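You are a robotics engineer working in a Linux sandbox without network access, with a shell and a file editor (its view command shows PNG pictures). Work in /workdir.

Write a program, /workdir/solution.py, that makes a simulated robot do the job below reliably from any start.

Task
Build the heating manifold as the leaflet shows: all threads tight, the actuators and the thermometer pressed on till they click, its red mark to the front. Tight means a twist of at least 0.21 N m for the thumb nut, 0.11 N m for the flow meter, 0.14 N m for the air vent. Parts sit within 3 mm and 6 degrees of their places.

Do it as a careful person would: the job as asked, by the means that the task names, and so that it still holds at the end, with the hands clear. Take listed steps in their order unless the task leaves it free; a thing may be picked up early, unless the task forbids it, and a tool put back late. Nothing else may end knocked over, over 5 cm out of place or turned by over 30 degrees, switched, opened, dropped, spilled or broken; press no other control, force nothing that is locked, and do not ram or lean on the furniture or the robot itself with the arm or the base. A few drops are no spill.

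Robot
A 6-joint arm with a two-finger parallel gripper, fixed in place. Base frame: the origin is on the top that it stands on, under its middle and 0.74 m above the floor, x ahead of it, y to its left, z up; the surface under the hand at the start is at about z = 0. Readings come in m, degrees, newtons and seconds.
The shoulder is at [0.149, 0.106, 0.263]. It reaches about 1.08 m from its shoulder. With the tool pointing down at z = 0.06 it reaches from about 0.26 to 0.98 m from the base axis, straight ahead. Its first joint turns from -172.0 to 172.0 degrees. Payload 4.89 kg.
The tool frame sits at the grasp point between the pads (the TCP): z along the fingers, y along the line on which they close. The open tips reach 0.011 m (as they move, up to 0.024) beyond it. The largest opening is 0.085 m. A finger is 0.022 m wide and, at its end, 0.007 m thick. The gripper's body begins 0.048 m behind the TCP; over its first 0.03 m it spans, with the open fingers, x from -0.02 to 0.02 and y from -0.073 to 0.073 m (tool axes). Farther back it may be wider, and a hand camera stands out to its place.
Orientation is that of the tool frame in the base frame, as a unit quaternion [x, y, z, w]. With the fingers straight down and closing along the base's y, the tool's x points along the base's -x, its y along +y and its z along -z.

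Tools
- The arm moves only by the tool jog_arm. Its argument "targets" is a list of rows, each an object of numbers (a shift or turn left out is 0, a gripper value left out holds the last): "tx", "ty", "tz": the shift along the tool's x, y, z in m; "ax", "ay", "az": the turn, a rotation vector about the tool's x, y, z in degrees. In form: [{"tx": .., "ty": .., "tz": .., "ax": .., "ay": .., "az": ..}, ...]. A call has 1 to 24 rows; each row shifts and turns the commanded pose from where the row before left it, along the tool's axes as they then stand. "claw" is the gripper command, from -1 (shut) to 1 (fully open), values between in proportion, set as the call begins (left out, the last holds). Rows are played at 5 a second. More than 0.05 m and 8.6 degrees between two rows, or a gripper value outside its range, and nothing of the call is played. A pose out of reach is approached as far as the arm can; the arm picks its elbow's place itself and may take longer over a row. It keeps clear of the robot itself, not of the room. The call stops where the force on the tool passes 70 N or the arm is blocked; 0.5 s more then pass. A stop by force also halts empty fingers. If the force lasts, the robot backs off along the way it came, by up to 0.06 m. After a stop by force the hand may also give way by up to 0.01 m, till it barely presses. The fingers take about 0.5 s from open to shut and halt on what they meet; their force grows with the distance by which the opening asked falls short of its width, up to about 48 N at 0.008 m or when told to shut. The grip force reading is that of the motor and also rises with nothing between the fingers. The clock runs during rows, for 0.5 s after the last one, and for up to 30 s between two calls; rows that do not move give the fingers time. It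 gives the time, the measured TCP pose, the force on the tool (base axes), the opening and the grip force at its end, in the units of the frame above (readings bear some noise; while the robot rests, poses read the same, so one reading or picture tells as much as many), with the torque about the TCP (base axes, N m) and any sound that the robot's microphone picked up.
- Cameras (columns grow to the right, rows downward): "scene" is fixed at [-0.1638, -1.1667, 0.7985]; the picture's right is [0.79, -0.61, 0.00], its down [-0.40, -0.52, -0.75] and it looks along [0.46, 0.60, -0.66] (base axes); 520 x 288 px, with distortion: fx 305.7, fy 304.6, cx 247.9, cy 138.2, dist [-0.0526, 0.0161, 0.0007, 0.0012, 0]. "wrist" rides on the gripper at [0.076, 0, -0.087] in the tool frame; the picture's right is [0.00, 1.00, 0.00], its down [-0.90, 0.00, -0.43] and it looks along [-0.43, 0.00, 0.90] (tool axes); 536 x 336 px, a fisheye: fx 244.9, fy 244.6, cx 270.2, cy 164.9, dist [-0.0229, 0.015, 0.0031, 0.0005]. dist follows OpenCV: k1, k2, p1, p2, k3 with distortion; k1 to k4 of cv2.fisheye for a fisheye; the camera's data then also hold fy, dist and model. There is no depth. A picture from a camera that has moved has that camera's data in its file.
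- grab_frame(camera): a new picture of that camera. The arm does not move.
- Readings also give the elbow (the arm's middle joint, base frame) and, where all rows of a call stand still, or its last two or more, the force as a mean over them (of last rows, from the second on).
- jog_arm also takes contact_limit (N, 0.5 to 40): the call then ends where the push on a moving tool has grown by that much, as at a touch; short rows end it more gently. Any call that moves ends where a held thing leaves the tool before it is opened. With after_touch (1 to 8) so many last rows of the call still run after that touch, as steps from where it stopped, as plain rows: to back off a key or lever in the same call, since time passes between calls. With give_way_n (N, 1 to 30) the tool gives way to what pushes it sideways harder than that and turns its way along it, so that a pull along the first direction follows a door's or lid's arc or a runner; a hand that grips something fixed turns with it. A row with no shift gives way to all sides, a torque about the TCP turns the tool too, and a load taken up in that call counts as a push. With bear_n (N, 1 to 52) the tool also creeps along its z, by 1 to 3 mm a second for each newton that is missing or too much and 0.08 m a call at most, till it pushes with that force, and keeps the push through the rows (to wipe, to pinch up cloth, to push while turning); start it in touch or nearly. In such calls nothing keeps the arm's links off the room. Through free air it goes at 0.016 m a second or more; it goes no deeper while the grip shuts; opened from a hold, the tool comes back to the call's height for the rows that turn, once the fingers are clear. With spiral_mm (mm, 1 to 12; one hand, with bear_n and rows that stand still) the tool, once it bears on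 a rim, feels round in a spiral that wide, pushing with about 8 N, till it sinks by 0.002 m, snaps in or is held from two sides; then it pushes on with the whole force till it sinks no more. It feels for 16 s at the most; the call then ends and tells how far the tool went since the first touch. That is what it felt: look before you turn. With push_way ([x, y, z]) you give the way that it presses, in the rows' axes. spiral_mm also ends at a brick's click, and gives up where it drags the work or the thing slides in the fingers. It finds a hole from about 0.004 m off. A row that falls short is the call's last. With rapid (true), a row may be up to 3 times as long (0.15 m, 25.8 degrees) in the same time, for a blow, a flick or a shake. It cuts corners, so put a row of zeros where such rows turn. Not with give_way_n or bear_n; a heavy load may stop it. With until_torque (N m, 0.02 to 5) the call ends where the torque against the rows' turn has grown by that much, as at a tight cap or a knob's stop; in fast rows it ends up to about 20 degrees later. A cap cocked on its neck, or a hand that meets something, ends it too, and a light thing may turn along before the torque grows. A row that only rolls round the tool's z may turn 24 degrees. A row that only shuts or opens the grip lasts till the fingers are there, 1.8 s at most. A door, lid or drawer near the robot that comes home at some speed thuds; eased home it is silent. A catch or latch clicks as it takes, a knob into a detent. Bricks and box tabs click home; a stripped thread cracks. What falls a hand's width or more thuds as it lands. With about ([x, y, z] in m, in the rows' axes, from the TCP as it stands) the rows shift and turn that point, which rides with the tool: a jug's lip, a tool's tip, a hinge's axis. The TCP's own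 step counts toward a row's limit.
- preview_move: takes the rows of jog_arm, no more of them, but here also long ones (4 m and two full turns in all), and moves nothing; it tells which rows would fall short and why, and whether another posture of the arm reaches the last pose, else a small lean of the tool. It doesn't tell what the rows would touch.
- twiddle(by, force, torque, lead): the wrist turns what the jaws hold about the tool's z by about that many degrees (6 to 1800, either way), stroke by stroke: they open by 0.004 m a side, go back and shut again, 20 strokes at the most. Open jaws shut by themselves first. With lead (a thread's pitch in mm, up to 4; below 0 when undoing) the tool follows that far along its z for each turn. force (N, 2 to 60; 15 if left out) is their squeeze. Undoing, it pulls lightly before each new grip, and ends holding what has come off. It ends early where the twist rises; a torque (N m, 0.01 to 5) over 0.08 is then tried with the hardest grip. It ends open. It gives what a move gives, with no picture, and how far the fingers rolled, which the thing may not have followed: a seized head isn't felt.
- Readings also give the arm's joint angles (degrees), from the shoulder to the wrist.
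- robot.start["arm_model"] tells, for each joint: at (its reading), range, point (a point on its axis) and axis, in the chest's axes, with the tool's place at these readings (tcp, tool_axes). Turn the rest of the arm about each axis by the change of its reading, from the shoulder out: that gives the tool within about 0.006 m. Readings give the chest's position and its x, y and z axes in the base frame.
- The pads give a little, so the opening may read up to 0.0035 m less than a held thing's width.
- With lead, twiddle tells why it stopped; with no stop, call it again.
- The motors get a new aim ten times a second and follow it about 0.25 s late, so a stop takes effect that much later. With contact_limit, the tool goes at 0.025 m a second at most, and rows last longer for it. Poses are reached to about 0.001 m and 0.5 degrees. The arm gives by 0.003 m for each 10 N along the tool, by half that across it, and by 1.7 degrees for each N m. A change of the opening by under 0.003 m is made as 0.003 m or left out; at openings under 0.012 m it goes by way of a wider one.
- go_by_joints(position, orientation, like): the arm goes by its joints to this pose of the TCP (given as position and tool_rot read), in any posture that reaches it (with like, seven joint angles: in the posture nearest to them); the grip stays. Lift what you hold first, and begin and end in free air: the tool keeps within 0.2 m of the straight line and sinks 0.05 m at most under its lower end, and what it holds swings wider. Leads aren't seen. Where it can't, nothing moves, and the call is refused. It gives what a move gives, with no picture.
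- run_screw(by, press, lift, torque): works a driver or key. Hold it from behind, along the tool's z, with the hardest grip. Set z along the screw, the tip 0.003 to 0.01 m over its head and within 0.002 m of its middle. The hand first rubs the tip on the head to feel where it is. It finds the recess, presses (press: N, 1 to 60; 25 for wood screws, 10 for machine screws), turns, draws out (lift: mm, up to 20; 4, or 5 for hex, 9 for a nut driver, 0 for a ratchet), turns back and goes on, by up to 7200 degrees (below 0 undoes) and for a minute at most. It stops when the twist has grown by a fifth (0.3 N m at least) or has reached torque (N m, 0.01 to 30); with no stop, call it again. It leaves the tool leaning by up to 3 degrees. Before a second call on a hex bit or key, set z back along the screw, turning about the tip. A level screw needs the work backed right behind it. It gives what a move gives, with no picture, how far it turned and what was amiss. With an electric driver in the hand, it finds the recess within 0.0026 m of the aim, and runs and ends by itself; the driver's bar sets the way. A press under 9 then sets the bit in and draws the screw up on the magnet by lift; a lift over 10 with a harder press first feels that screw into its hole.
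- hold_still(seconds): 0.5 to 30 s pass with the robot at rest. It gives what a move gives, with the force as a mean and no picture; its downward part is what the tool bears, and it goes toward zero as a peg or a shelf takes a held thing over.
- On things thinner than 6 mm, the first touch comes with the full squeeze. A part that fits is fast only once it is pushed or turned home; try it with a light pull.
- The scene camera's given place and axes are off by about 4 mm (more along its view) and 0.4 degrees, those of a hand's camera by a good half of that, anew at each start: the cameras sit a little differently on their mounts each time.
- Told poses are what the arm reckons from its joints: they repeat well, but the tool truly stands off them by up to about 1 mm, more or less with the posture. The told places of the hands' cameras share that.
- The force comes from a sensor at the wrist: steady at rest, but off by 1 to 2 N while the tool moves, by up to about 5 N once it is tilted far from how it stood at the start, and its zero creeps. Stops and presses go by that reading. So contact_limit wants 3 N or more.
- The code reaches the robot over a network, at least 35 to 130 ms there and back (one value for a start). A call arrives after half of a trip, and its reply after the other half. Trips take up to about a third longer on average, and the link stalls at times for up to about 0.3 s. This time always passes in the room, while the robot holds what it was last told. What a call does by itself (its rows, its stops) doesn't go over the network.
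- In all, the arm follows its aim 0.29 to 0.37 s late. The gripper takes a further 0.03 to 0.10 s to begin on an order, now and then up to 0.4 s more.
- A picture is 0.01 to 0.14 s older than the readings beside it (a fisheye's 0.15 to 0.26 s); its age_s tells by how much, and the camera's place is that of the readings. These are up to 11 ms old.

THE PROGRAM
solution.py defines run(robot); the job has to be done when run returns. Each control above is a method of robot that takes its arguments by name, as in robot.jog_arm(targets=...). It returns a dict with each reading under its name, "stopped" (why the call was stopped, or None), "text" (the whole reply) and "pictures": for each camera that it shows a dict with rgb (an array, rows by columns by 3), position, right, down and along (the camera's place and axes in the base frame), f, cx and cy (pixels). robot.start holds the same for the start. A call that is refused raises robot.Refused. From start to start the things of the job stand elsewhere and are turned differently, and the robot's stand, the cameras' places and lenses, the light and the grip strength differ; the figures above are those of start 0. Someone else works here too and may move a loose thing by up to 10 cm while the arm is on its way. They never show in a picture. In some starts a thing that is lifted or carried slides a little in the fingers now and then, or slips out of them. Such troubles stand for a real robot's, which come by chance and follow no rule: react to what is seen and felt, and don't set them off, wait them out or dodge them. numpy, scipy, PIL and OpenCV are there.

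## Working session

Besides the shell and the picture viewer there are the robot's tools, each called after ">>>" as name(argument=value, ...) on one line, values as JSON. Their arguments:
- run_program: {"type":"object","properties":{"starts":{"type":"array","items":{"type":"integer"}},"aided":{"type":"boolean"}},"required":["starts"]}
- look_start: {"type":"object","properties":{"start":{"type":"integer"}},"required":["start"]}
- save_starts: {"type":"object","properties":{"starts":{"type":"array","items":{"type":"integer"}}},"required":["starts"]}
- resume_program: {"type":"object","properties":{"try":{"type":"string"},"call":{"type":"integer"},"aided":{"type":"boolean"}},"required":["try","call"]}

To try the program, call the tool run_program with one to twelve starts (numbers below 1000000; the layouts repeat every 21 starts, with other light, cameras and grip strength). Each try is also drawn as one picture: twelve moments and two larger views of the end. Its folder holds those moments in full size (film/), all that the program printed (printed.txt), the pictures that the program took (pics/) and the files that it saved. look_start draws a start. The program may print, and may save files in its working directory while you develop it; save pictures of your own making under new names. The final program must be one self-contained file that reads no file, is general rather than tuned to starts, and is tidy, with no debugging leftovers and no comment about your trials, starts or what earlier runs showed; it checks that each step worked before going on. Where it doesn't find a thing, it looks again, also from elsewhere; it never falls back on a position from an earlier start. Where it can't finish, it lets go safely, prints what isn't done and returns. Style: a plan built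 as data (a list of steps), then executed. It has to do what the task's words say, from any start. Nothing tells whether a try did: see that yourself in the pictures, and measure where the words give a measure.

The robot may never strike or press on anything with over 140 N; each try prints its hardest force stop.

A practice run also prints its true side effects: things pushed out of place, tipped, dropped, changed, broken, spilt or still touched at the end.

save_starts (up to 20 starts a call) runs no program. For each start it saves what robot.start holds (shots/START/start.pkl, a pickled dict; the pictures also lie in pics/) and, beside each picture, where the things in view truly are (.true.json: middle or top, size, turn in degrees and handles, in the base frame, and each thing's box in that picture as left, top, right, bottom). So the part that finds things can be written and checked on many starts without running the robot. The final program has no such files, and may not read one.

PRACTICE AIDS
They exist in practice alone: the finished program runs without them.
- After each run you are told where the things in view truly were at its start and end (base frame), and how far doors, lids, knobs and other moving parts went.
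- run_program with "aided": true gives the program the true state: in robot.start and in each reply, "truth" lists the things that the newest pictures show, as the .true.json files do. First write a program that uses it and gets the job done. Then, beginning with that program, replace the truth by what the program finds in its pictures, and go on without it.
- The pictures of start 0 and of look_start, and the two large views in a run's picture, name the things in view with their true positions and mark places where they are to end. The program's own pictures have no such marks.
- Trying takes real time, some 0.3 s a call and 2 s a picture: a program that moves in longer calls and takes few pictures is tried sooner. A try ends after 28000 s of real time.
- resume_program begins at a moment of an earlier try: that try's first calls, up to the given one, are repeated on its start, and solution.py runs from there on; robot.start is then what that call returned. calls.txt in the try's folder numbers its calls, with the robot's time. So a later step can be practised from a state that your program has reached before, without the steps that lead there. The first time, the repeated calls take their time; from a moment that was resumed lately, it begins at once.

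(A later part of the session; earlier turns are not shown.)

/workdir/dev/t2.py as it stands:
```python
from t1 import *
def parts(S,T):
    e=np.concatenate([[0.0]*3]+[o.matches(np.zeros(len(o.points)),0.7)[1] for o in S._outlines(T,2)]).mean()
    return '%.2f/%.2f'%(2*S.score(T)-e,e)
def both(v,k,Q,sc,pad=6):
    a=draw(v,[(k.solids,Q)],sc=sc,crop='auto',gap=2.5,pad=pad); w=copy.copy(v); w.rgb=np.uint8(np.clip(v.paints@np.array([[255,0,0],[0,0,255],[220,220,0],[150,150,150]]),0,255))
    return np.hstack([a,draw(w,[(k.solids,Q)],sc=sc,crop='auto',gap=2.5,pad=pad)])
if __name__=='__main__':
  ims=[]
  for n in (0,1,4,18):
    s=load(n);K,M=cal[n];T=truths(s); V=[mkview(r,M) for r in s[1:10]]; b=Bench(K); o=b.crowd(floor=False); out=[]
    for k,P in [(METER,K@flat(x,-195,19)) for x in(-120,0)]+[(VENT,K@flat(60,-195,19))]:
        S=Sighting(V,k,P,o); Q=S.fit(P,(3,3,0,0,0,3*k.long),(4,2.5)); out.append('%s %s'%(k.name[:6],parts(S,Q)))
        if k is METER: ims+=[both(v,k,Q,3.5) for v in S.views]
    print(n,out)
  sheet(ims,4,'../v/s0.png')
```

```bash
cd /workdir; cat src/30_vision.py
```

```text
# ---------------------------------------------------------------- seeing

GLARE = 230


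class View:
    """A picture with its camera. mount corrects the camera's told place, in the camera's axes, and gains its colour cast."""

    def __init__(self, picture, mount, gains, tool, opening):
        self.rgb = picture["rgb"]
        u, _, v = np.linalg.svd(np.array([picture["right"], picture["down"], picture["along"]], float).T)
        self.told = pose(np.array(picture["position"]) * 1000, u @ v)
        self.focal = np.array([picture["f"], picture["fy"]], float)
        self.centre = np.array([picture["cx"], picture["cy"]], float)
        self.lens = np.array(picture["dist"], float)
        self.tool, self.of_changes = tool, False
        self.remount(mount)
        self.usable = self._usable(opening)
        self.rebalance(gains)

    def remount(self, mount):
        self.T = self.told @ mount
        self.eye = self.T[:3, 3]

    def rebalance(self, gains):
        r, g, b = cv2.split(np.float32(np.minimum(self.rgb * gains, 255)))
        self.tones = np.dstack([0.3 * r + 0.55 * g + 0.15 * b, 1.2 * (r - g), 1.5 * (g - b)])
        self.dimness = 10 + 0.3 * np.median(self.tones[self.usable > 0, 0])
        scale = np.float32(self.usable / (self.tones[..., 0] + self.dimness))[..., None]
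        self.slopes = [cv2.Sobel(self.tones, -1, dx, 1 - dx, scale=1 / 8) * scale for dx in (1, 0)]
        self.paints = self._paints(*(cv2.GaussianBlur(c, (0, 0), 0.6) for c in (r, g, b)))
        steepest = cv2.dilate(np.linalg.norm(np.dstack(self.slopes), axis=-1), np.ones((7, 7)))
        self.crisp = np.clip(steepest / 0.04 - 0.5, 0, 1)[..., None]  # a glare on the wood is grey too, but has no edges
        self.may_be = self.paints.copy()  # brass in a glare shows white
        self.may_be[..., BRASS] = np.maximum(self.paints[..., BRASS], np.clip((self.tones[..., 0] - GLARE) / 30 + 1, 0, 0.8))

    def _usable(self, opening):
        """Pixels that show the room, not the lens's rim or the hand."""
        mask = np.zeros(self.rgb.shape[:2], np.uint8)
        mask[3:-3, 3:-3] = 1
        v, u = np.indices(mask.shape)
        mask[np.hypot(u - self.centre[0], v - self.centre[1]) > 1.04 * self.focal[0]] = 0
        mask[self.shadow(placed(hand_solids(opening, with_camera=False), self.tool))] = 0
        return mask

    def shadow(self, solids):
        """The pixels that some solids take up."""
        mask = np.zeros(self.rgb.shape[:2], np.uint8)
        for solid in solids:
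            corners = self.project(apply(solid.at, solid.skin(max(12, np.max(solid.high - solid.low) / 8))))
            cv2.fillConvexPoly(mask, cv2.convexHull(np.round(corners).astype(np.int32)), 1)
        return cv2.dilate(mask, np.ones((5, 5), np.uint8)) > 0

    def _usual(self, image, share):
        """What an image of values from 0 to 1 mostly is around each pixel, but at least a share of what it is on wood."""
        wood = max(np.percentile(image[self.usable > 0], 70), 0.2)
        coarse = np.where(self.usable > 0, image, wood)[2::4, 2::4]
        around = cv2.medianBlur(np.uint8(np.clip(coarse, 0, 1) * 255), 25).astype(np.float32) / 255
        return np.maximum(cv2.resize(around, image.shape[::-1]), share * wood)

    def _paints(self, r, g, b):
        """How surely each pixel is red, blue, brass or grey (white and black too), as against the wood around it."""
        warmth, light = (r - b) / (r + 12), r / 255
        wood = self._usual(warmth, 0.6)
        red = np.clip(((r - g) / (r + 12) - 0.6 * wood - 0.15) / 0.15, 0, 1)
        blue = np.clip(((b - r) / (b + 12) - 0.15) / 0.15, 0, 1)
        brass = np.clip(((g - b) / (g + 12) - 0.7 * wood - 0.11) / 0.12, 0, 1 - red)
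        grey = np.maximum((0.85 - warmth / wood) / 0.35, (0.55 - light / self._usual(light, 0.2)) / 0.15)
        return np.dstack([red, blue, brass, np.clip(grey, 0, (1 - red - brass) * (1 - blue))]).astype(np.float32)

    def without(self, earlier, distance):
        """This view with its colours blanked wherever an earlier one from the same place shows the same."""
        rays = self.rays(np.dstack(np.indices(self.usable.shape)[::-1]))
        old = earlier.sample(earlier.tones, earlier.project(self.eye + distance * rays)).reshape(self.tones.shape)
        glared = old[..., 0] >= GLARE
        exposure = np.median(((self.tones[..., 0] + 1) / (old[..., 0] + 1))[(self.usable > 0) & ~glared])
        low = np.minimum(old * exposure, 255)
        high = np.where(glared[..., None], np.maximum(low, old), low)
        off = np.linalg.norm(self.tones - np.clip(self.tones, cv2.erode(low, None), cv2.dilate(high, None)), axis=-1) / (low[..., 0] + self.dimness)
        view = copy.copy(self)
        view.of_changes, view.changed = True, cv2.morphologyEx(np.float32(cv2.medianBlur(off, 3) > 0.06), cv2.MORPH_CLOSE, np.ones((5, 5)))
        view.alike = self.usable * (1 - view.changed) * ~glared
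        view.paints = view.may_be = self.may_be * view.changed[..., None]
        return view

    def looks_on(self, block, frame):
        """The pixels whose rays meet the top of a block."""
        v, u = np.mgrid[2:self.rgb.shape[0]:4, 2:self.rgb.shape[1]:4]
        rays = self.rays(np.c_[u.ravel(), v.ravel()]) @ frame[:3, :3]
        hit = np.isfinite(block.entry(apply(inverse(frame), self.eye), rays, 10.0))
        return cv2.resize(np.uint8(hit.reshape(u.shape)), self.rgb.shape[1::-1], interpolation=cv2.INTER_NEAREST)

    def project(self, points, T=None):
        T = self.T if T is None else T
        x, y, z = np.moveaxis((points - T[:3, 3]) @ T[:3, :3], -1, 0)
        k, r = self.lens, np.hypot(x, y) + 1e-9
        a = np.minimum(np.arctan2(r, z), 1.5)
        a2 = a * a
        scale = a * (1 + a2 * (k[0] + a2 * (k[1] + a2 * (k[2] + a2 * k[3])))) / r
        return np.stack([x * scale, y * scale], -1) * self.focal + self.centre

    def rays(self, pixels):
        plain = ((np.asarray(pixels, float) - self.centre) / self.focal).reshape(-1, 1, 2)
        plain = cv2.fisheye.undistortPoints(plain, np.eye(3), self.lens).reshape(-1, 2)
        return unit(np.c_[plain, np.ones(len(plain))]) @ self.T[:3, :3].T

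    def sample(self, image, pixels):
        """The image's values at an array of pixel positions (0 outside)."""
        where = np.asarray(pixels, np.float32).reshape(-1, 2)
        count = len(where)
        where = np.vstack([where, np.zeros((-count % 512 or 512, 2), np.float32)]).reshape(-1, 512, 2)
        values = cv2.remap(image, where, None, cv2.INTER_LINEAR)
        return values.reshape(-1, *image.shape[2:])[:count].reshape(np.shape(pixels)[:-1] + image.shape[2:])

    def shows(self, points):
        return self.sample(self.usable, self.project(points)) > 0


class Outline:
    """The edges of a model that one view should show, and how strong the picture's edges are near them."""
    STEP = 0.5

    def __init__(self, view, solids, T, reach, gap, cover=()):
        self.view = view
        eye = apply(inverse(T), view.eye)
        points, tangents = [], []
        for solid in solids:
            if solid.drawn:
                p, t = solid.edges(apply(inverse(solid.at), eye), gap)
                points.append(apply(solid.at, p))
                tangents.append(t @ solid.at[:3, :3].T)
        points, tangents = np.vstack(points), np.vstack(tangents)
        keep = np.flatnonzero(view.shows(apply(T, points)))
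        rays, depth = unit(points[keep] - eye), np.linalg.norm(points[keep] - eye, axis=1)
        seen = first_hit(solids, eye, rays, 0.15)[0] > depth - 0.5
        seen &= first_hit(cover, view.eye, rays @ T[:3, :3].T, -1.0)[0] > depth - 4
        self.keep = keep = keep[seen]
        self.points = points[keep]
        self.pixels = view.project(apply(T, self.points))
        along = unit(view.project(apply(T, self.points + 0.1 * tangents[keep])) - self.pixels)
        self.normals = along[:, ::-1] * (1, -1)
        self.offsets = np.arange(-reach, reach + 0.01, self.STEP)
        across = np.arange(-reach - 0.5, reach + 0.51, self.STEP)
        grid = self.pixels[:, None] + across[:, None] * self.normals[:, None]
        tones = sum(view.sample(view.tones, grid + side * along[:, None]) for side in (-1, 0, 1)) / 3
        self.change = np.linalg.norm(tones[:, 2:] - tones[:, :-2], axis=-1) / (tones[:, 1:-1, 0] + view.dimness)
        self.change *= view.sample(view.usable, grid[:, 1:-1])

    def misses(self, T, camera=None):
        """How far, across the edges, the model at T lies from where this outline was drawn."""
        return np.sum((self.view.project(apply(T, self.points), camera) - self.pixels) * self.normals, -1)

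    def merits(self, T, shifts):
        """For each shift of the model at T, how much of the outline then lies on edges of the picture."""
        pixels = self.view.project(apply(T, self.points) + shifts[:, None])
        across = sum(self.view.sample(self.view.slopes[k], pixels) * self.normals[:, k, None] for k in (0, 1))
        change = np.sum(across ** 2, axis=-1)
        return np.sum(change / (change + 0.1 ** 2), axis=1)

    def peaks(self):
        """The picture's edges on each normal: their offsets and weights (0 where there is none)."""
        before, here, after = self.change[:, :-2], self.change[:, 1:-1], self.change[:, 2:]
        bend = np.minimum(before - 2 * here + after, -1e-6)
        offsets = self.offsets[1:-1] + self.STEP * np.clip(0.5 * (before - after) / bend, -0.5, 0.5)
        return offsets, (here > before) * (here >= after) * here ** 2 / (here ** 2 + 0.05 ** 2)

    def matches(self, misses, width):
        """The edge that each point is drawn to from where it lies now, and the weight of that match."""
        offsets, weights = self.peaks()
        weights = weights * np.exp(-0.5 * ((offsets - misses[:, None]) / width) ** 2)
        rows, best = np.arange(len(weights)), weights.argmax(1)
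        return offsets[rows, best], weights[rows, best]


def solve(outlines, misses_of, sigma, widths, start=None):
    """Finds the parameters that lay the outlines on the pictures' edges.

    misses_of(x) gives each outline's misses; sigma is how far each parameter may be from start."""
    sigma = np.asarray(sigma, float)
    free = np.flatnonzero(sigma)
    start = np.zeros(len(sigma)) if start is None else start
    x, now = np.zeros(len(sigma)), np.concatenate(misses_of(np.zeros(len(sigma))))
    slopes = np.stack([(np.concatenate(misses_of(np.eye(len(sigma))[k] * 0.05)) - now) / 0.05 for k in free], 1)
    for width in widths:
        misses = misses_of(x)
        found = [outline.matches(m, width) for outline, m in zip(outlines, misses)]
        errors = np.concatenate([f[0] for f in found]) - np.concatenate(misses)
        weights = np.concatenate([f[1] for f in found])
        prior = sigma[free] ** -2.0
        normal = slopes.T @ (weights[:, None] * slopes) + np.diag(prior)
        x[free] += np.linalg.solve(normal, slopes.T @ (weights * errors) - prior * (x - start)[free])
    return x


def calibrate(views, T):
    """Fits the plate's place and the camera's true mount together, from views at several rolls."""
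    mount = np.eye(4)
    for reach, widths in ((7, (4, 3, 2)), (3, (1.5, 1, 1)), (2, (0.8, 0.7, 0.6))):
        outlines = [Outline(view, PLATE.solids, T, reach, 3) for view in views]

        def misses_of(x):
            return [outline.misses(nudged(T, x[:6]), view.T @ nudged(np.eye(4), x[6:12] + np.r_[x[12 + 3 * k:15 + 3 * k], 0, 0, 0]))
                    for k, (view, outline) in enumerate(zip(views, outlines))]

        told = np.r_[np.zeros(6), -mount[:3, 3], -turn_of(mount[:3, :3]), np.zeros(3 * len(views))]
        x = solve(outlines, misses_of, [5, 5, 0.1, 0, 0, 1] + [1, 1, 1, 0.1, 0.1, 0.1] + [0.08] * 3 * len(views), widths, told)
        T, mount = nudged(T, x[:6]), mount @ nudged(np.eye(4), x[6:12])
        for view in views:
            view.remount(mount)
    return T, mount


def white_balance(views, T):
    """The gains for red, green and blue that give the plate at T its own grey."""
    points = apply(T, np.mgrid[-60:61:5, -80:81:5, 16:17].reshape(3, -1).T)
    colours = np.vstack([view.sample(view.rgb, view.project(points))[view.shows(points)] for view in views]) + 0.5
    colours = colours[colours.max(1) <= np.percentile(colours.max(1), 60)]
    gains = (0.96, 1, 1.025) / np.mean(colours / colours[:, 1:2], axis=0)
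    return gains / gains.min()


class Sighting:
    """Lays the model of one kind of part on some views, near a given place."""

    def __init__(self, views, kind, near, others, most=2):
        self.kind, self.others, self.gap = kind, others, 4 if kind.long else 2.5
        middle = apply(near, kind.middle)
        shares = {view: view.shows(apply(near, kind.halo[::7])).mean() for view in views}
        views = [view for view in views if shares[view] > 0.3]
        self.views = sorted(views, key=lambda view: np.sum((view.eye - middle) ** 2 * (2, 2, 1)) / shares[view] ** 3 / (1 + view.of_changes))[:most]
        self.covers = [others.in_line(view.eye, middle, kind.radius + 10) for view in self.views]

    def _outlines(self, T, reach):
        return [Outline(view, self.kind.solids, T, reach, self.gap, cover) for view, cover in zip(self.views, self.covers)]

    def fit(self, T, sigma, reaches=(6, 2.5), axes=np.eye(3)):
        """The pose near T that suits the pictures' edges; sigma holds three shifts and three turns in the given axes."""
        middle, total = pose(self.kind.middle), np.zeros(6)
        for reach in reaches if self.views else ():
            def moved(x):
                return nudged(T @ middle, np.r_[axes @ x[:3], axes @ x[3:]]) @ inverse(middle)

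            outlines = self._outlines(T, reach)
            x = solve(outlines, lambda x: [o.misses(moved(x)) for o in outlines], sigma, reach * np.array([0.55, 0.4, 0.3]), -total)
            T, total = moved(x), total + x
        return T

    def likeliest(self, T, shifts, count):
        """T at those few of some shifts where the pictures have the most edges along the part's."""
        merits, picks = sum((outline.merits(T, shifts) for outline in self._outlines(T, 1)), -1e-6 * np.linalg.norm(shifts, axis=1)), []
        for _ in range(count):
            picks.append(shifts[merits.argmax()])
            merits[np.linalg.norm(shifts - picks[-1], axis=1) < 1.9] = -1
        return [shifted(T, shift) for shift in picks]

    def settle(self, T, sigma, reach):
        """The best fit within some reach of T on its level."""
        starts = self.likeliest(T, lattice((-reach, reach), (-reach, reach), (0, 0)), 3)
        return max((self.fit(start, sigma, (3, 2)) for start in starts), key=self.score)

    def sweep(self, T, reach):
        """As settle, for something large whose turn is only roughly known."""
        coarse, shifts = copy.copy(self), 3 * lattice((-reach // 3, reach // 3), (-reach // 3, reach // 3), (0, 0))
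        coarse.gap = 16
        starts = [coarse.likeliest(T @ flat(0, 0, 0, yaw), shifts, 1)[0] for yaw in range(-16, 17, 2)]
        return max((coarse.fit(start, (3, 3, 0, 0, 0, 2), (4, 2.5)) for start in starts), key=coarse.edge_match)

    def _colour_match(self, T, shifts):
        """For each shift of T: how well the part's colours fill its shape and end at its border."""
        right, judged = 0.0, 10.0
        points, middle = apply(T, self.kind.probes), apply(T, self.kind.middle)
        for view, cover in zip(self.views, self.covers):
            eye, rays = apply(inverse(T), view.eye), unit(points - view.eye)
            depth, index = first_hit(self.kind.solids, eye, rays @ T[:3, :3], 0.8)
            around = first_hit(self.kind.solids, eye, rays @ T[:3, :3], -2.0)[1] < 0
            counts = (around | (index >= 0)) & (self.kind.paints[index] != ANY) & (first_hit(cover, view.eye, rays)[0] >= depth - 4)
            pixels = view.project(points[counts]) + (view.project(middle + shifts) - view.project(middle))[:, None]
            seen = view.sample(view.usable, pixels)
            inside, outside = (seen * view.sample(paints, pixels)[:, np.arange(counts.sum()), self.kind.paints[index[counts]]]
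                               for paints in (view.may_be, view.paints))
            right = right + inside @ ~around[counts]
            judged = judged + (0.2 + 0.8 * seen) @ ~around[counts] + outside @ around[counts]
        return right / judged * np.ones(len(shifts))

    def align(self, T, reach, axes=(X, Y)):
        """The best colour match, and the pose for it, among shifts of T along two axes."""
        steps = np.linspace(-reach, reach, 9)
        shifts = (steps[:, None, None] * axes[0] + steps[:, None] * axes[1]).reshape(-1, 3)
        match = self._colour_match(T, shifts) - 1e-3 * np.linalg.norm(shifts, axis=1)
        return match.max(), shifted(T, shifts[match.argmax()])

    def alike_share(self, T):
        """How much of what should show of the part at T is surely as it was, in a view of changes."""
        view, points = self.views[0], apply(T, self.kind.probes)
        rays = unit(points - view.eye)
        depth, index = first_hit(self.kind.solids, apply(inverse(T), view.eye), rays @ T[:3, :3], 0.8)
        pixels = view.project(points[(index >= 0) & (first_hit(self.covers[0], view.eye, rays)[0] >= depth - 4)])
        alike, changed = (view.sample(image, pixels).sum() for image in (view.alike, view.changed * view.usable))
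        return alike / (alike + changed + 0.1 * len(pixels) + 1)

    def edge_match(self, T, above=-np.inf):
        """How well the pictures show the part's edges at T, from 0 to 1; only those above some height on it count."""
        matches = [o.matches(np.zeros(len(o.points)), 0.7)[1][o.points[:, 2] > above] for o in self._outlines(T, 2)]
        return np.concatenate([[0.0] * 3] + matches).mean()

    def score(self, T):
        """How well the views bear the part out at T, from 0 to 1, by its colours and its edges."""
        return (self._colour_match(T, np.zeros((1, 3)))[0] + self.edge_match(T)) / 2

    def score_by_edges(self, T):
        """As score, with the edges counting for more than the colours."""
        return (self.score(T) + self.edge_match(T)) / 2

    def right_way_round(self, T):
        """An upright bar's pose, turned end for end if its ports and its union show that it lies that way."""
        ways = [self.fit(way, (2, 2, 0, 0, 0, 1), (4, 2.5)) for way in (T, T @ flat(0, 0, 0, 180))]
        return max(ways, key=lambda way: self.score(way) + self.edge_match(way, above=BAR_HEIGHT + 1))


def fit_held(view, kind, T, tip):
    """The pose of a held part that was at T, but may have slid or tipped between the fingers."""
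    sighting, axes = Sighting([view], kind, T, Crowd(ROBOT_STAND)), view.tool[:3, :3]
    pivot, found = view.tool @ pose(Z * (tip - 4)), []
    for by in (0, -6, 6, -13, 13):
        tipped = pivot @ pose(R=turn(Y * by)) @ inverse(pivot) @ T
        for start in [tipped] + sighting.likeliest(tipped, lattice((-7, 7), (-1, 1), (-5, 15)) @ axes.T, 3):
            fitted = sighting.fit(start, (1, 0.7, 1, 0.1, 0.7, 0.1), (3, 2), axes)
            x, _, z = (start - tipped)[:3, 3] @ axes
            found.append((sighting.edge_match(fitted) - 0.015 * abs(x) - 0.015 * min(abs(z), 4) - 0.1 * (by != 0), fitted))
    return max(found, key=lambda pair: pair[0])[1]


def toward_mark(view, T):
    """The thermometer's pose, turned about its stem so that x points from the hub to the red mark; None if they don't show."""
    grid = np.dstack(np.mgrid[-18:18.1:0.25, -18:18.1:0.25])
    points = apply(T, np.dstack([grid, grid[..., 0] * 0 + THERMOMETER.hold[2]]))
    tones = view.sample(view.tones, view.project(points))
    light, red = tones[..., 0], tones[..., 1] / (tones[..., 0] + view.dimness)

    def within(point, radius):
        return np.linalg.norm(grid - point, axis=-1) < radius

    def blob(image, size, where, radius):
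        smooth = cv2.GaussianBlur(image, (0, 0), 4 * size) * where
        weights = np.maximum(image - smooth.max() / 2, 0) * within(grid.reshape(-1, 2)[smooth.argmax()], radius) + 1e-9
        return np.tensordot(weights, grid, 2) / weights.sum(), smooth.max()

    hub = blob(np.median(light) - light - np.maximum(tones[..., 1], 0), 0.8, within(0, 5), 2.5)[0]
    mark, redness = blob(red - np.median(red), 1.5, within(hub, 14) & ~within(hub, 7), 7.5)
    if redness < 0.06 or abs(np.linalg.norm(mark - hub) - 11) > 1.5 or not view.shows(points[within(mark, 4)]).all():
        return None
    return T @ flat(0, 0, 0, heading(mark - hub))


class Chart:
    """The colours that views agree on over a level of some frame; with crisp, only those near an edge."""

    def __init__(self, views, weights, frame, extent, height, cell, crisp=False):
        self.frame, self.height, self.cell = frame, height, cell
        self.xs, self.ys = np.meshgrid(np.arange(*extent[0], cell), np.arange(*extent[1], cell), indexing="ij")
        points = apply(frame, np.dstack([self.xs, self.ys, self.xs * 0 + height]))
        total, seen = 0.0, 0.01
        for view, weight in zip(views, weights):
            pixels = view.project(points).astype(np.float32)
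            steep = unit(np.float32(view.eye - points))[..., 2:] ** 5
            weight = cv2.remap(weight, pixels, None, cv2.INTER_NEAREST) * steep
            paints = cv2.remap(view.paints * view.crisp if crisp else view.paints, pixels, None, cv2.INTER_LINEAR)
            total, seen = total + weight * paints, seen + weight
        self.paints = total / seen

    def spots(self, paint):
        """Small patches of one colour, as rows of score, x, y, z and yaw."""
        near, wide = (cv2.GaussianBlur(self.paints[..., paint], (0, 0), size / self.cell) for size in (10, 25))
        scores = near - wide
        i, j = np.nonzero((scores > 0.1) & (scores >= cv2.dilate(scores, np.ones((5, 5)))))
        return np.c_[scores[i, j], self.xs[i, j], self.ys[i, j], i * 0 + self.height, i * 0]

    def shapes(self, kind):
        """Places and turns where the colours suit a long part seen from above, as rows like those of spots."""
        top = kind.halo[kind.halo[:, 2] == kind.halo[:, 2].max()]
        probes = np.vstack([top * (0.93, 0.75, 1), top[::2] * (1.1, 1.3, 1)])
        index = first_hit(kind.solids, Z * 5000, unit(probes - Z * 5000))[1]
        groups = np.where(index < 0, -1, kind.paints[index])
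        worth = [(-1 if g < 0 else 1 if g == kind.paint else 0.4) / np.sum(groups == g) for g in groups]
        pad, size = math.ceil(1.4 * kind.radius / self.cell), math.ceil(20 / self.cell)
        level = np.pad(self.paints, ((pad, pad), (pad, pad), (0, 1)))
        i, j = np.nonzero(cv2.blur(self.paints[..., kind.paint] + self.paints[..., BRASS], (size, size)) > 0.5)
        cells = np.ravel_multi_index((i, j, 0 * i), level.shape)[:, None]
        found = []
        for yaw in range(0, kind.symmetry, 6):
            di, dj = np.round(probes @ turn(Z * yaw)[:2].T / self.cell).astype(int).T + pad
            scores = level.take(cells + np.ravel_multi_index((di, dj, kind.paints[index]), level.shape)) @ np.float32(worth)
            found.append(np.c_[scores, self.xs[i, j], self.ys[i, j], i * 0 + self.height, i * 0 + yaw][scores > 0.2])
        return np.vstack(found)

    def best(self, rows, count, length=25, width=25):
        """The poses of the best rows, no two within that length and width of each other at about one height."""
        places = []
        while len(rows) and len(places) < count:
            row = rows[rows[:, 0].argmax()]
            places.append(self.frame @ flat(*row[1:]))
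            rows = rows[np.any(np.abs((rows[:, 1:4] - row[1:4]) @ turn(Z * row[4])) > (length, width, 40), axis=1)]
        return places


def unexplained(view, solids, within=1):
    """For each colour, the pixels where it can't be owed to one of the solids."""
    solids = [] if view.of_changes else solids
    free = view.usable * within * ~view.shadow([solid for solid in solids if solid.paint == ANY])
    return np.dstack([free * ~view.shadow([s for s in solids if s.paint == paint]) for paint in range(ANY)]).astype(np.float32)
```

```bash
cd /workdir; cat dev/show2.py; cat dev/vw.py; ls dev; awk '/^STEP/{on=($2==5)} on' runs/032_start109/log.txt | tail -28 | cut -c1-220
```

```text
# show2.py run:view ...
from vw import *
ims=[]
for a in sys.argv[1:]:
    n,i=a.split(':'); R=Run(n); i=int(i); v=R.view(i); im=v.rgb[:, 40:-40, ::-1].copy(); im=cv2.resize(im,None,fx=1.15,fy=1.15,interpolation=cv2.INTER_CUBIC); cv2.putText(im,a,(3,14),0,0.5,(0,255,255),1); ims.append(im)
sheet(ims,3,'../v/s0.png')
from t2 import *
KIND={k.name:k for k in WANT}
class Run:
    def __init__(s,name):
        s.dir=glob.glob(f'/workdir/runs/{name}')[0]; s.recs=pickle.load(open(s.dir+'/views.pkl','rb')); s.files=sorted(glob.glob(s.dir+'/pics/*_wrist.png'),key=lambda f:int(f.split('/')[-1].split('_')[0]))[1:]; assert len(s.files)==len(s.recs),(len(s.files),len(s.recs))
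    def view(s,i):
        r=s.recs[i]; p=dict(r['pic']); p['rgb']=cv2.imread(s.files[i])[...,::-1].copy()
        m=next((q['mount'] for q in s.recs[i:] if q['kit'] is not None),r['mount'])
        if not hasattr(s,'gains'):
            s.gains=np.ones(3); i0=next(i for i,q in enumerate(s.recs) if q['kit'] is not None); s.gains=white_balance([s.view(j) for j in range(i0-4,i0)],s.recs[i0]['kit'])
        return View(p,m,s.gains,r['tool'],r['opening'])
    def bench(s,i):
        r=s.recs[i]; b=Bench(r['kit']); b.move_manifold(r["plate"]@inverse(b.plate.T))
        for k,T,f,h in r['things']:
            t=Thing(KIND[k],T); t.held=h; b.things.append(t); f and b.mark_fitted(t)
        return b
    def target(s,i,b):
        r=s.recs[i]; aim=apply(r['tool'],(0,0,70)); return min([t for t in b.things if t.kind is PLAN[r['step']].kind],key=lambda t:np.linalg.norm(t.middle-aim))
a.py
a1.py
ba.py
base.py
cal.pkl
cal.py
cam.py
cams004.pkl
data.py
dbg.py
drop.py
e.py
e1.py
e2.py
e3.py
e4.py
e5.py
e6.py
e7.py
e8.py
ed.py
f1.py
fit1.py
fit2.py
fit3.py
leaf.py
lg.sh
lib.py
meas.py
mk.sh
mock.py
prev.py
sets.py
sheet.py
show.py
show2.py
st.sh
stats.py
sv.py
t1.py
t10.py
t11.py
t12.py
t13.py
t14.py
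t15.py
t16.py
t16r.py
t17.py
t18.py
t19.py
t2.py
t20.py
t21.py
t22.py
t23.py
t24.py
t25.py
t26.py
t27.py
t28.py
t29.py
t3.py
t30.py
t4.py
t5.py
t6.py
t7.py
t8.py
t9.py
vw.py
x_spiral.py
x_touch.py
 #166 look 36 fetch>approach
  refresh thumb nut 0.83 [181.0, -226.0, 12.0] no truth
 #167 t454 fetch>approach>follow [152.2, -232.9, 86.4] r-12 l24 F [1.0, -0.0, 0.0] w24.1/0 
 #168 t456 fetch>take>advance>feel_to [164.6, -230.8, 58.8] r-12 l24 F [1.0, -0.0, -0.0] w24.1/0 
 #169 t457 fetch>take>advance>feel_to [165.7, -229.7, 56.0] r-12 l24 F [1.0, -0.0, 0.0] w24.1/0 
 #170 t459 fetch>take>advance>feel_to [170.0, -229.0, 45.0] r-11 l24 F [1.0, 0.0, 1.0] w24.1/0 
 #171 t460 fetch>take>claw [170.1, -229.1, 45.2] r-11 l24 F [1.0, 0.0, 1.0] w10.0/41 
 #172 t462 fetch>take>lift_out>follow [170.5, -229.0, 64.9] r-11 l24 F [2.0, -0.0, -1.0] w10.0/41 
  took lean 90 cost 134.75 in hand [0.3, -11.0, 34.4]
 #174 t468 put_down>travel>follow [194.9, -13.5, 218.7] r-58 l16 F [1.0, -1.0, -0.0] w10.0/41 
 #175 t473 put_down>travel>follow [232.9, 331.2, 218.5] r-134 l54 F [-0.0, -1.0, -0.0] w10.0/41 
 #176 t477 put_down>travel>follow [237.8, 374.6, 51.9] r-143 l60 F [0.0, -1.0, 0.0] w10.0/41 
 #177 t480 put_down>feel_to [237.6, 374.2, 29.9] r-143 l60 F [-0.0, -1.0, 2.0] w10.0/41 stopped in row 12: touch
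 #178 t481 put_down>let_go>claw [237.6, 374.3, 29.8] r-143 l60 F [-0.0, -1.0, 1.0] w18.5/0 
 #179 t482 put_down>let_go>withdraw>follow [250.2, 397.5, 44.6] r-140 l60 F [-1.0, -0.0, 0.0] w18.5/0 
SAYS thumb nut: there is no clear way
SAYS thumb nut: there is no clear way
SAYS thumb nut: there is no clear way
SAYS thumb nut: there is no clear way
SAYS thumb nut: there is no clear way
SAYS thumb nut: there is no clear way
SAYS thumb nut: there is no clear way
SAYS thumb nut: there is no clear way
SAYS thumb nut: there is no clear way
SAYS Stopped: the thumb nut could not be fitted. Not fitted: thumb nut, flow meter, flow meter, flow meter, lock ring, lock ring, lock ring, air vent, thermometer, adapter ring, adapter ring, adapter ring, valve actuator
 #180 t500 stand_clear>follow [249.9, 397.4, 84.9] r-140 l60 F [0.0, -0.0, 1.0] w18.5/0 
 #181 t501 stand_clear>follow [249.8, 398.0, 259.6] r-140 l60 F [-0.0, -1.0, 0.0] w18.5/0 
SAYS cpu 91
```

```bash
cd /workdir; cat src/50_planning.py; cat dev/dbg.py
```

```text
# ---------------------------------------------------------------- planning moves and grasps

CAMERA, SIGHT = np.array([76.0, 0, -87]), unit(np.array([-0.36, 0, 0.93]))
STAND_OFF = 45.0
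REGRASP = 60.0
PUSH_GAP = 7.0
SKIRT = np.array([125.0, 175.0])
Grip = namedtuple("Grip", "tool width lean cost")
Grasp = namedtuple("Grasp", "tool lifted opening grip use")


@functools.lru_cache(None)
def hand_points(opening):
    solids = hand_solids(opening)
    fingers = [solid for solid in solids if solid.high[2] > -30]
    return skin_of(fingers, 5), skin_of([solid for solid in solids if solid not in fingers], 14)


class Body:
    """The hand at some opening with the wrist behind it, and the points of what it holds."""

    def __init__(self, opening, load=None):
        self.fingers, self.rest = hand_points(round(opening))
        self.load = load

    def lowest(self, T):
        return min(apply(T, points)[:, 2].min() for points in (self.fingers, self.rest, self.load) if points is not None)

    def clearance(self, T, crowd, enough):
        groups = [(apply(T, self.fingers), 0), (apply(T, self.rest), 2), (Posture(T[:3, 3], T[:3, 2]).links, 60)]
        for points, margin in groups + ([] if self.load is None else [(apply(T, self.load), 0)]):
            enough = crowd.clearance(points, enough + margin) - margin
        return enough


def raised(T, height):
    """T lifted to a height, and moved toward or away from the robot as far as its reach demands."""
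    T = shifted(T, Z * max(0, height - T[2, 3]))
    out = unit((T[:3, 3] - SHOULDER) * (1, 1, 0))
    for by in sorted(range(-200, 101, 10), key=abs):
        if in_reach(shifted(T, out * by)):
            return shifted(T, out * by)
    return T


def lengths_along(points):
    return np.cumsum(np.linalg.norm(np.diff(points, axis=0), axis=1))


def skirting(plate, start, goal):
    """Tool poses that lead from start to goal around the manifold, so that nothing is carried over the well between its bars."""
    def outside(p):
        return np.where(np.arange(2) == np.argmin(SKIRT - np.abs(p)), np.copysign(np.maximum(SKIRT, np.abs(p)), p), p)

    def crosses(p, q):
        near, far = slab(p, q - p, 1 - SKIRT, SKIRT - 1)
        return max(near.max(), 0) < min(far.min(), 1)

    a, b = apply(inverse(plate), [start[:3, 3], goal[:3, 3]])[:, :2]
    corners = SKIRT * [(1, 1), (1, -1), (-1, -1), (-1, 1)]
    ways = ([outside(a), *some, outside(b)] for count in range(3) for some in itertools.permutations(corners, count))
    way = min((way for way in ways if not any(map(crosses, way, way[1:]))), key=lambda way: lengths_along(way)[-1])
    lengths = lengths_along([a, *way, b])
    return [rolled(apply(plate, (*p, T[2, 3])), T[:3, 2], roll_of(T)) for p, T in zip(way, between(start, goal, lengths / max(lengths[-1], 1)))]


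def directly(start, goal):
    return []


def by_way_of(point, start, goal):
    return [rolled(point + Z * min(start[2, 3], goal[2, 3]), -Z, (roll_of(start) + roll_of(goal)) / 2)]


def routes(start, goal, body, crowd, detours, margin, headroom, pace):
    """Clear ways from start to goal, the lowest first: out from under any overhang, up, across and slowly down.

    Each of detours gives the poses to pass through between two raised ones."""
    def clear(a, b, need):
        return all(in_reach(T) and body.clearance(T, crowd, need + 0.1) > need for T in glide(a, b, 18, 12)[::-1])

    leaving, arriving = (min(body.clearance(T, crowd, margin + 1) - 1, margin) for T in (start, goal))
    if np.linalg.norm((goal - start)[:2, 3]) < 40 and clear(start, goal, min(leaving, arriving)):
        yield glide(start, goal, 22)
    beside = [start] + [shifted(start, by * turn(Z * a) @ X) for by in (8, 16, 28) for a in range(0, 360, 45)]
    foot = next((T for T in beside if clear(T, raised(T, T[2, 3] + 60), min(leaving, 2)) and clear(start, T, min(leaving, 2))), start)
    least = max(T[2, 3] - body.lowest(T) for T in (start, goal)) + headroom
    for detour, height in itertools.product(detours, least + np.array([0, 25, 50, 75, 100, 130, 170, 220])):
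        tops = [raised(foot, height), raised(goal, height)]
        tops[1:1] = detour(*tops)
        if (all(body.clearance(T, crowd, margin + 0.1) > margin for T in tops) and all(clear(a, b, margin) for a, b in zip(tops, tops[1:]))
                and clear(foot, tops[0], min(leaving, 2)) and clear(tops[-1], goal, min(arriving, 2))):
            corners = [start, foot] + tops + [goal]
            legs = [glide(a, b, 22 if b is goal else pace) + [b] for a, b in zip(corners, corners[1:]) if not np.allclose(a, b, atol=0.01)]
            yield sum(legs, [])[:-1] or [goal]


def vantages(point, distance, bearing, plumb, crowd, screens):
    """Clear tool poses that have the camera look at a point past some screens, best first.

    bearing is the side the camera should be on, and plumb how much it matters that it looks straight down."""
    out, poses, costs = unit((point - SHOULDER) * (1, 1, 0)), [], []
    for lean, side, off, back in itertools.product((0, 15, -15, 30, -30, 45), (0, 25), range(-180, 180, 30), (0, 50, 110)):
        R = swing(-Z, turn(np.cross(out, Z) * lean + out * side) @ -Z) @ turn(Z * (bearing + off)) @ np.diag([1.0, -1, -1])
        poses.append(pose(point - R @ (CAMERA + (distance + back) * SIGHT), R))
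        costs.append(abs(lean) + side + 0.4 * abs(off) + plumb * angle_between(R @ SIGHT, -Z) + back)
    hidden = first_hit(screens, point + 8 * Z, -np.array(poses)[:, :3, :3] @ SIGHT, -4.0)[1] >= 0
    ranked = [poses[k] for k in np.argsort(costs + 1000 * hidden, kind="stable")]
    return (T for T in ranked if reachable(T) and Body(60).clearance(T, crowd, 21) > 20)


@functools.lru_cache(None)
def grips_of(kind):
    """The ways to hold a part: tool poses in its frame, leaning from its axis about the line that the fingers close on."""
    width, low, high = kind.hold
    grips = []
    for lean, rise, side in itertools.product((0, 6, 12, 20, 30, 40, 50, 60, 75, 90, 105, 120, 135, 150, 180), (0, 1.5, 3, 4.5, 5.5), (-1, 1)):
        sin, cos = math.sin(math.radians(lean)), math.cos(math.radians(lean))
        way, up = np.array([sin, 0, -cos]), np.array([cos, 0, sin])
        from_corner = 11 if kind.long else np.clip(0.4 * (high - low) / max(sin, 0.01), 4, 11)
        unheld = rise + from_corner * sin
        if lean <= 60:
            tip = Z * (low + unheld) + (11 - from_corner) * up + X * 10 * sin * kind.long
        elif lean >= 120:
            tip = Z * (high - unheld) - (11 - from_corner) * up
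        else:
            tip, unheld = Z * (low + high) / 2 + way * (6 - rise), 0
        from_below = kind is STRAP and lean in (120, 180) and rise < 2
        if (from_below or lean <= 40 and high - low - rise >= 4 + 2 * sin) if kind.long else high - low - unheld >= 3:
            R = np.array([np.cross(side * Y, way), side * Y, way]).T
            x, y, z = ((kind.skin - tip) @ R).T
            widest = np.ptp(y[(np.abs(x) < 11) & (z < 0.5)])
            across = widest if widest > width + 2 else width  # the pads may meet a flange
            cost = lean + 4 * rise + 15 * (side > 0 and lean > 0) + 100 * (60 < lean < 120 and rise > 3)  # so shallow a hold slides off a round
            grips.append(Grip(pose(tip - way * tip_reach(across), R), across, lean, cost))
    if kind in BARS:
        upside_down = pose(Z * BAR_HEIGHT, turn(X * 180))
        grips += [grip._replace(tool=upside_down @ grip.tool, cost=grip.cost + 150) for grip in grips]
    if kind is STRAP:  # to be turned over, it is held by one end
        grips = [grip._replace(tool=shifted(grip.tool, X * off), cost=grip.cost + abs(off) / 2)
                 for grip in grips for off in ((-52,) if grip.lean == 120 else (0, -12, 12, -28, 28, -45, 45))]
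    return grips + pinches_of(kind)


def pinches_of(kind):
    """The ways to hold a part that lies on its side from foot to top: a bar from an outlet to the port over it."""
    radius, grips = kind.hold[0] / 2, []
    offs, ways = ((-25, 25), (Y, -Y)) if kind.long else ((0,), (X,))
    for off, way, past, side in itertools.product(offs, ways, (4, -2) + (5 - radius,) * (kind not in BARS and radius > 12), (-1, 1)):
        zs = kind.skin[(np.abs(kind.skin[:, 0] - off) < 22) & (kind.skin @ way < past + 0.5), 2]
        tip = np.array([off, 0, (zs.min() + zs.max()) / 2]) + way * past
        tool = pose(tip - way * tip_reach(np.ptp(zs)), np.array([np.cross(side * Z, way), side * Z, way]).T)
        grips.append(Grip(tool, np.ptp(zs), 90, 125 - past))
    return grips


def spins(step):
    return [flat(0, 0, 0, angle) for angle in range(0, 360, step or 15)]


def plan_grasp(thing, bench, now, cost_of_use, instead_of=None, step=15):
    """The best way to take a part, or None; holds are tried step degrees apart around it.

    cost_of_use(grip) tells what it costs to go on with a hold (None: it can't be used)."""
    around = Crowd(bench.crowd(without=[thing, instead_of], floor=False).solids + placed(FLOOR + FENCE, shifted(bench.kit, -Z)))
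    everything = Crowd(around.solids + placed(thing.kind.solids, thing.T))
    options, uses, best = [], {}, (np.inf, None)
    for (k, grip), spin in itertools.product(enumerate(grips_of(thing.kind)), spins(180 if thing.kind.long else step)):
        T = thing.T @ spin @ grip.tool
        if T[2, 2] < -0.45:
            key = len(options) if thing.kind.symmetry else k
            options.append((grip.cost + 0.4 * angle_between(T[:3, 2], -Z), T, grip._replace(tool=spin @ grip.tool), key))
    for cost, T, grip, key in sorted(options, key=lambda option: option[0]):
        if cost >= best[0]:
            break
        approach = [T @ pose(-Z * back) for back in (0, 12, 28, STAND_OFF)]
        if uses.get(key, 0) is None or not (reachable(T) and bench.allows(approach[-1])):
            continue
        cost += 0.02 * abs(roll_of(T) - roll_of(now)) + strain(T) + 8 * (not alike(approach[-1], now, 10, 20))
        room = Body(grip.width).clearance(T, around, 8) if cost < best[0] else 0
        for gap in (7, 4, 2.5) if room > 0.7 else ():
            space = min(Body(grip.width + 2 * gap).clearance(P, everything, 6) for P in approach)
            if space > 1.5:
                lifted = shifted(T, Z * 20)
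                if not reachable(lifted) or Body(grip.width).clearance(lifted, around, 2) < 1.5:
                    lifted, cost = approach[-1], cost + 40
                if key not in uses:
                    uses[key] = cost_of_use(grip)
                if uses[key] is not None:
                    total = cost + uses[key] + 3 * (7 - gap) + 4 * max(0, min(gap, 5) - space) + 40 * (gap < 4) + 60 * (room < 1.5)
                    best = min(best, (total, Grasp(T, lifted, grip.width + 2 * gap, grip, uses[key])), key=lambda pair: pair[0])
                break
    return best[1]


def pushes_along(thing, bench, bearing):
    """The ways to push a part in one direction with the shut fingers, as pairs of a tool pose to start from and a shift."""
    around, points, lane = bench.crowd(without=[thing]), apply(thing.T, thing.kind.skin), flat(*thing.middle[:2], 0, bearing)
    least = around.clearance(points + 2 * Z, 0) - 1.5
    shifts = list(itertools.takewhile(lambda shift: around.clearance(points + shift + 2 * Z, 0) > least and bench.is_handy(thing.middle + shift),
                                      np.c_[15:200:15] * lane[:3, 0]))
    x, y, _ = apply(inverse(lane), points).T
    rear, pushes = x[np.abs(y) < 11].min(), []
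    behind = apply(lane, np.mgrid[rear - 30:rear:5, -12:13:6, 0:1].reshape(3, -1).T)
    grounds = sorted({bench.supports.tops(behind, below).max() for below in (points[:, 2].min() + 6, points[:, 2].max() - 8)})

    def clear(T):
        return bench.allows(T) and Body(0).clearance(T, around, 2) > 1.5

    for ground, lean, side, spin in itertools.product(grounds, (0, 15, 30), (X, -X, -Y), range(0, 360, 90)):
        start = lane @ pose((rear - 17, 0, ground + 2.5 + 0.2 * lean), turn(side * lean) @ turn(Z * spin) @ turn(X * 180)) @ pose(-Z * tip_reach(0))
        if len(pushes) < len(shifts) and all(clear(shifted(start, Z * up)) for up in (0, 20, 40)):
            ahead = itertools.takewhile(lambda shift: clear(shifted(start, shift + PUSH_GAP * lane[:3, 0])), shifts)
            pushes += [(start, shift) for shift in ahead][len(pushes):]
    return pushes


def plan_push(thing, bench, now, cost_of_use):
    """A push that takes a part to where the fingers can get at it, or None."""
    others = bench.crowd(without=[thing], floor=False)

    def cost(push):
        room = others.room(thing.middle + push[1] + Z * np.c_[10:110:30]).min() - thing.kind.hold[0] / 2
        return 0.05 * np.linalg.norm(push[1]) - min(room, 25)

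    pushes = sum((pushes_along(thing, bench, heading(bench.kit[:3, 0]) + by) for by in range(0, 360, 15)), [])
    for start, shift in sorted(pushes, key=cost)[:16]:
        if plan_grasp(Thing(thing.kind, shifted(thing.T, shift)), bench, now, cost_of_use, thing):
            return start, shift
    return None


def plan_placing(thing, in_hand, width, places, lift, bench, roll):
    """The cost and the tool pose for bringing a held part straight down from lift to the best of some places, or (None, None)."""
    options, best, crowd = [], (np.inf, None), bench.crowd(without=[thing])
    for place in places:
        T = place @ inverse(in_hand)
        if T[2, 2] < -0.45 and bench.allows(T) and reachable(shifted(T, Z * lift)):
            options.append((0.03 * abs(roll_of(T) - roll) + strain(T), T))
    for cost, T in sorted(options, key=lambda option: option[0]):
        if cost >= best[0]:
            break
        space = 6
        for height in np.linspace(0, lift, math.ceil(lift / 15) + 1):
            if space > 1.5:
                space = Body(width + 8).clearance(shifted(T, Z * height), crowd, space)
        if space > 1.5:
            best = min(best, (cost + 3 * (6 - space), T), key=lambda pair: pair[0])
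    return best if best[1] is not None else (None, None)


def rests_for(kind, tool, width, most_fall=0):
    """How a part may be put down with a hold, the best first: the cost, its rotation and how far above the ground it is let go."""
    way, rests = tool[:3, 2], []
    axis = X if kind in BARS else unit(np.cross(way, Z)) if abs(way[2]) < 0.99 else tool[:3, 1]
    for tilt in kind.rests:
        for R in (turn(axis * side * tilt) for side in (-1, 1)[:1 + bool(tilt)]):
            fall = max(0, np.min(kind.skin @ R[2]) + (-10 if kind in BARS else 1.6) - Body(width + 8).lowest(pose(R=R) @ tool))
            if (R @ way)[2] < -0.47 and fall <= most_fall:
                rests.append((REGRASP + tilt + 0.3 * angle_between(R @ way, -Z) + 5 * fall, R, fall))
    return sorted(rests, key=lambda rest: rest[0])


def plan_resting(thing, in_hand, width, bench, now, cost_of_use):
    """Tool poses for putting a held part down where it can be taken with a better hold."""
    kind, others = thing.kind, bench.crowd(without=[thing], floor=False)
    spots = bench.free_berths(others) if kind in BARS else bench.free_spots(kind.radius, others)
    for (_, R, fall), (k, spot) in itertools.product(rests_for(kind, inverse(in_hand), width, 6), enumerate(spots[::len(spots) // 24 + 1])):
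        nearby = [[spot @ spin @ pose(Y * off - R @ kind.middle, R) for off in (0, -5, 5, -10, 10)] for spin in spins(180 if kind in BARS else 30)]
        places = [shifted(min((bench.resting(kind, T) for T in some), key=lambda T: round(T[2, 3])), Z * fall) for some in nearby]
        stays_down = R[2, 2] < 0.1  # then its heading decides how it can be taken next
        for some in [[place] for place in places] if stays_down else [places]:
            T = plan_placing(thing, in_hand, width, some, 30, bench, wrap(roll_of(now) + 100 * k))[1]
            if T is None or strain(T) > 5 * (kind in BARS):
                continue
            grasp = stays_down and plan_grasp(Thing(kind, shifted(T @ in_hand, -Z * fall)), bench, T, cost_of_use, thing)
            if not stays_down or grasp and grasp.use < REGRASP + 90:
                yield T
                break
import re,pickle,time,sys,traceback
PATIENCE=3000
_LOG=open('log.txt','w'); _VIEWS=[]; _S={'calls':0,'job':None,'truth':[]}
_SKIP=('clock','position','tool_rot','force','moment','opening','grip_force','joint angles','elbow','joints allow','chest','mean force')
def log(*a): print(*a,file=_LOG,flush=True)
def _r(v,n=1): return np.round(np.asarray(v,float),n).tolist()
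def _kit(p): return apply(inverse(_S['job'].bench.kit),p) if _S['job'] and _S['job'].bench else p
def _who(): return '>'.join(f.name for f in traceback.extract_stack() if f.filename.endswith('solution.py') and f.name in _NAMES)
_NAMES={k for c in (Job,Arm) for k in vars(c)}-{'do','attempt','_note','jog','__init__'}
_note0=Arm._note
def _n(self,reply):
    _note0(self,reply); _S['calls']+=1
    if _S['calls']>4000: raise SystemError('too many calls')
    t=' ; '.join(l for l in reply['text'].split('\n') if not l.startswith(_SKIP+('stops so far',))).replace("the force on the tool changed by as much as was asked; the commanded pose now lies on the row's line, as far along as the tool got",'touch')
    log(' #%d t%.0f'%(_S['calls']-1,reply['clock']),_who(),_r(_kit(self.T[:3,3])),'r%.0f l%.0f'%(roll_of(self.T),angle_between(self.T[:3,2],-Z)),'F',_r(self.force,0),'w%.1f/%.0f'%(self.opening,self.squeeze),t)
    return reply
Arm._note=_n
_cf=Arm.can_follow
def _c(self,poses):
    _S['calls']+=1; some = [poses[k] for k in np.unique(np.linspace(0, len(poses) - 1, 24).round().astype(int))]
    t=self.robot.preview_move(targets=rows_through(self.aim, some))["text"]
    if "fall short" in t: log('  PREVIEW',_r(poses[-1][:3,3],0),_r(poses[-1][:3,2],2),re.sub(r'(\d+, )+','..',t)[:130])
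    return "fall short" not in t
Arm.can_follow=_c
def _l(self):
    r=self.robot.grab_frame(camera='wrist'); _S['calls']+=1; _S['truth']=r.get('truth',[]); j=_S['job']; p=dict(r['pictures']['wrist']); p['rgb']=None
    _VIEWS.append(dict(who=_who(),call=_S['calls']-1,pic=p,tool=self.T,opening=self.opening,mount=self.mount,gains=self.gains,truth=_S['truth'],step=_S.get('step'),
        kit=j.bench and j.bench.kit,plate=j.bench and j.bench.plate.T,things=j.bench and [(t.kind.name,t.T,t.fitted,t is j.held) for t in j.bench.things],in_hand=j.in_hand if j.held else None))
    log(' #%d look %d'%(_S['calls']-1,len(_VIEWS)-1),_who())
    _S['view']=View(r['pictures']['wrist'],self.mount,self.gains,self.T,self.opening); return _S['view']
Arm.look=_l
def _true(kind,T):
    mid=apply(T,(10,0,16.9) if kind in BARS else kind.middle); c=[t for t in _S['truth'] if t['name']==kind.name]
    if not c: return 'no truth'
    t=min(c,key=lambda t:np.linalg.norm(np.array(t['centre'])*1000-mid))
    return 'true-est %s tilt %.0f/%s'%(_r(np.array(t['centre'])*1000-mid),angle_between(T[:3,2],Z),t['tilt'])
def _after(cls,name,f):
    old=getattr(cls,name)
    def new(self,*a,**k):
        out=old(self,*a,**k); f(self,out,*a,**k); return out
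    setattr(cls,name,new)
_after(Job,'__init__',lambda s,o,*a:_S.update(job=s))
_after(Bench,'refresh',lambda s,o,th,v:log('  refresh',th.kind.name,'%.2f'%getattr(th,'score',0),_r(_kit(th.middle),0),_true(th.kind,th.T)))
_after(Bench,'search',lambda s,o,v,w,*a,**k:log('  search',len(v),'missing',[k.name for k in s.missing(w)],' | '.join('%s %.2f %s t%.0f'%(t.kind.name[:6],getattr(t,'score',0),_r(_kit(t.middle),0),t.tilt) for t in s.things if t.kind in w and not t.fitted)))
_after(Job,'find_kit',lambda s,o:log('  kit',_r(s.bench.kit[:3,3]),'%.2f'%heading(s.bench.kit[:3,0]),'mount',_r(s.arm.mount[:3,3]),_r(turn_of(s.arm.mount[:3,:3]),2)))
_after(Job,'take',lambda s,o,th,g:log('  took lean',g.grip.lean,'cost',g.grip.cost,'in hand',_r(s.in_hand[:3,3])))
_after(Job,'check_hold',lambda s,o,v:log('  hold',_r(s.in_hand[:3,3]),'lean %.1f'%angle_between(s.in_hand[:3,2],-Z),_true(s.held.kind,v.tool@s.in_hand)))
_after(Bench,'track_manifold',lambda s,o,v,h,held:log('  host',o,_r(_kit(h.T[:3,3]),2),'%.2f'%wrap(heading(h.T[:3,0])-heading(s.kit[:3,0])),_true(h.kind,h.T)))
def _mark(s,th):
    return ''
    if th.kind is not THERMOMETER: return ''
    M=toward_mark(_S['view'],th.T); m='mark %s'%(M if M is None else '%.1f'%wrap(180+heading(M[:3,0])-heading(s.bench.plate.T[:3,0]))); print(m); return m
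_after(Job,'confirm',lambda s,o,st,th:log('  confirm %.2f'%th.score,_true(th.kind,th.T),_mark(s,th)))
_after(Bench,'newcomer',lambda s,o,k,c:log('  newcomer',[_r(_kit(p),0) for p in o]))
_after(Bench,'is_bare',lambda s,o,*a:o and log('  bare'))
_after(Bench,'sits',lambda s,o,th,*a:o or log('  sits no %.2f'%th.score))
_do=Job.do
def _d(self,step):
    _S['step']=[k for k,s in enumerate(PLAN) if s is step][0]; log('STEP',_S['step'],step.kind.name,'cpu %.0f'%time.process_time()); return _do(self,step)
Job.do=_d
_print=print
def print(*a,**k):
    if 'file' not in k: _print('SAYS',*a,file=_LOG,flush=True); a=('[%s #%d]'%(_S.get('step'),_S['calls']),)+a
    _print(*a,**k)
_run=run
def run(robot):
    try: _run(robot)
    finally:
        pickle.dump(_VIEWS,open('views.pkl','wb')); print('cpu %.0f'%time.process_time())
```

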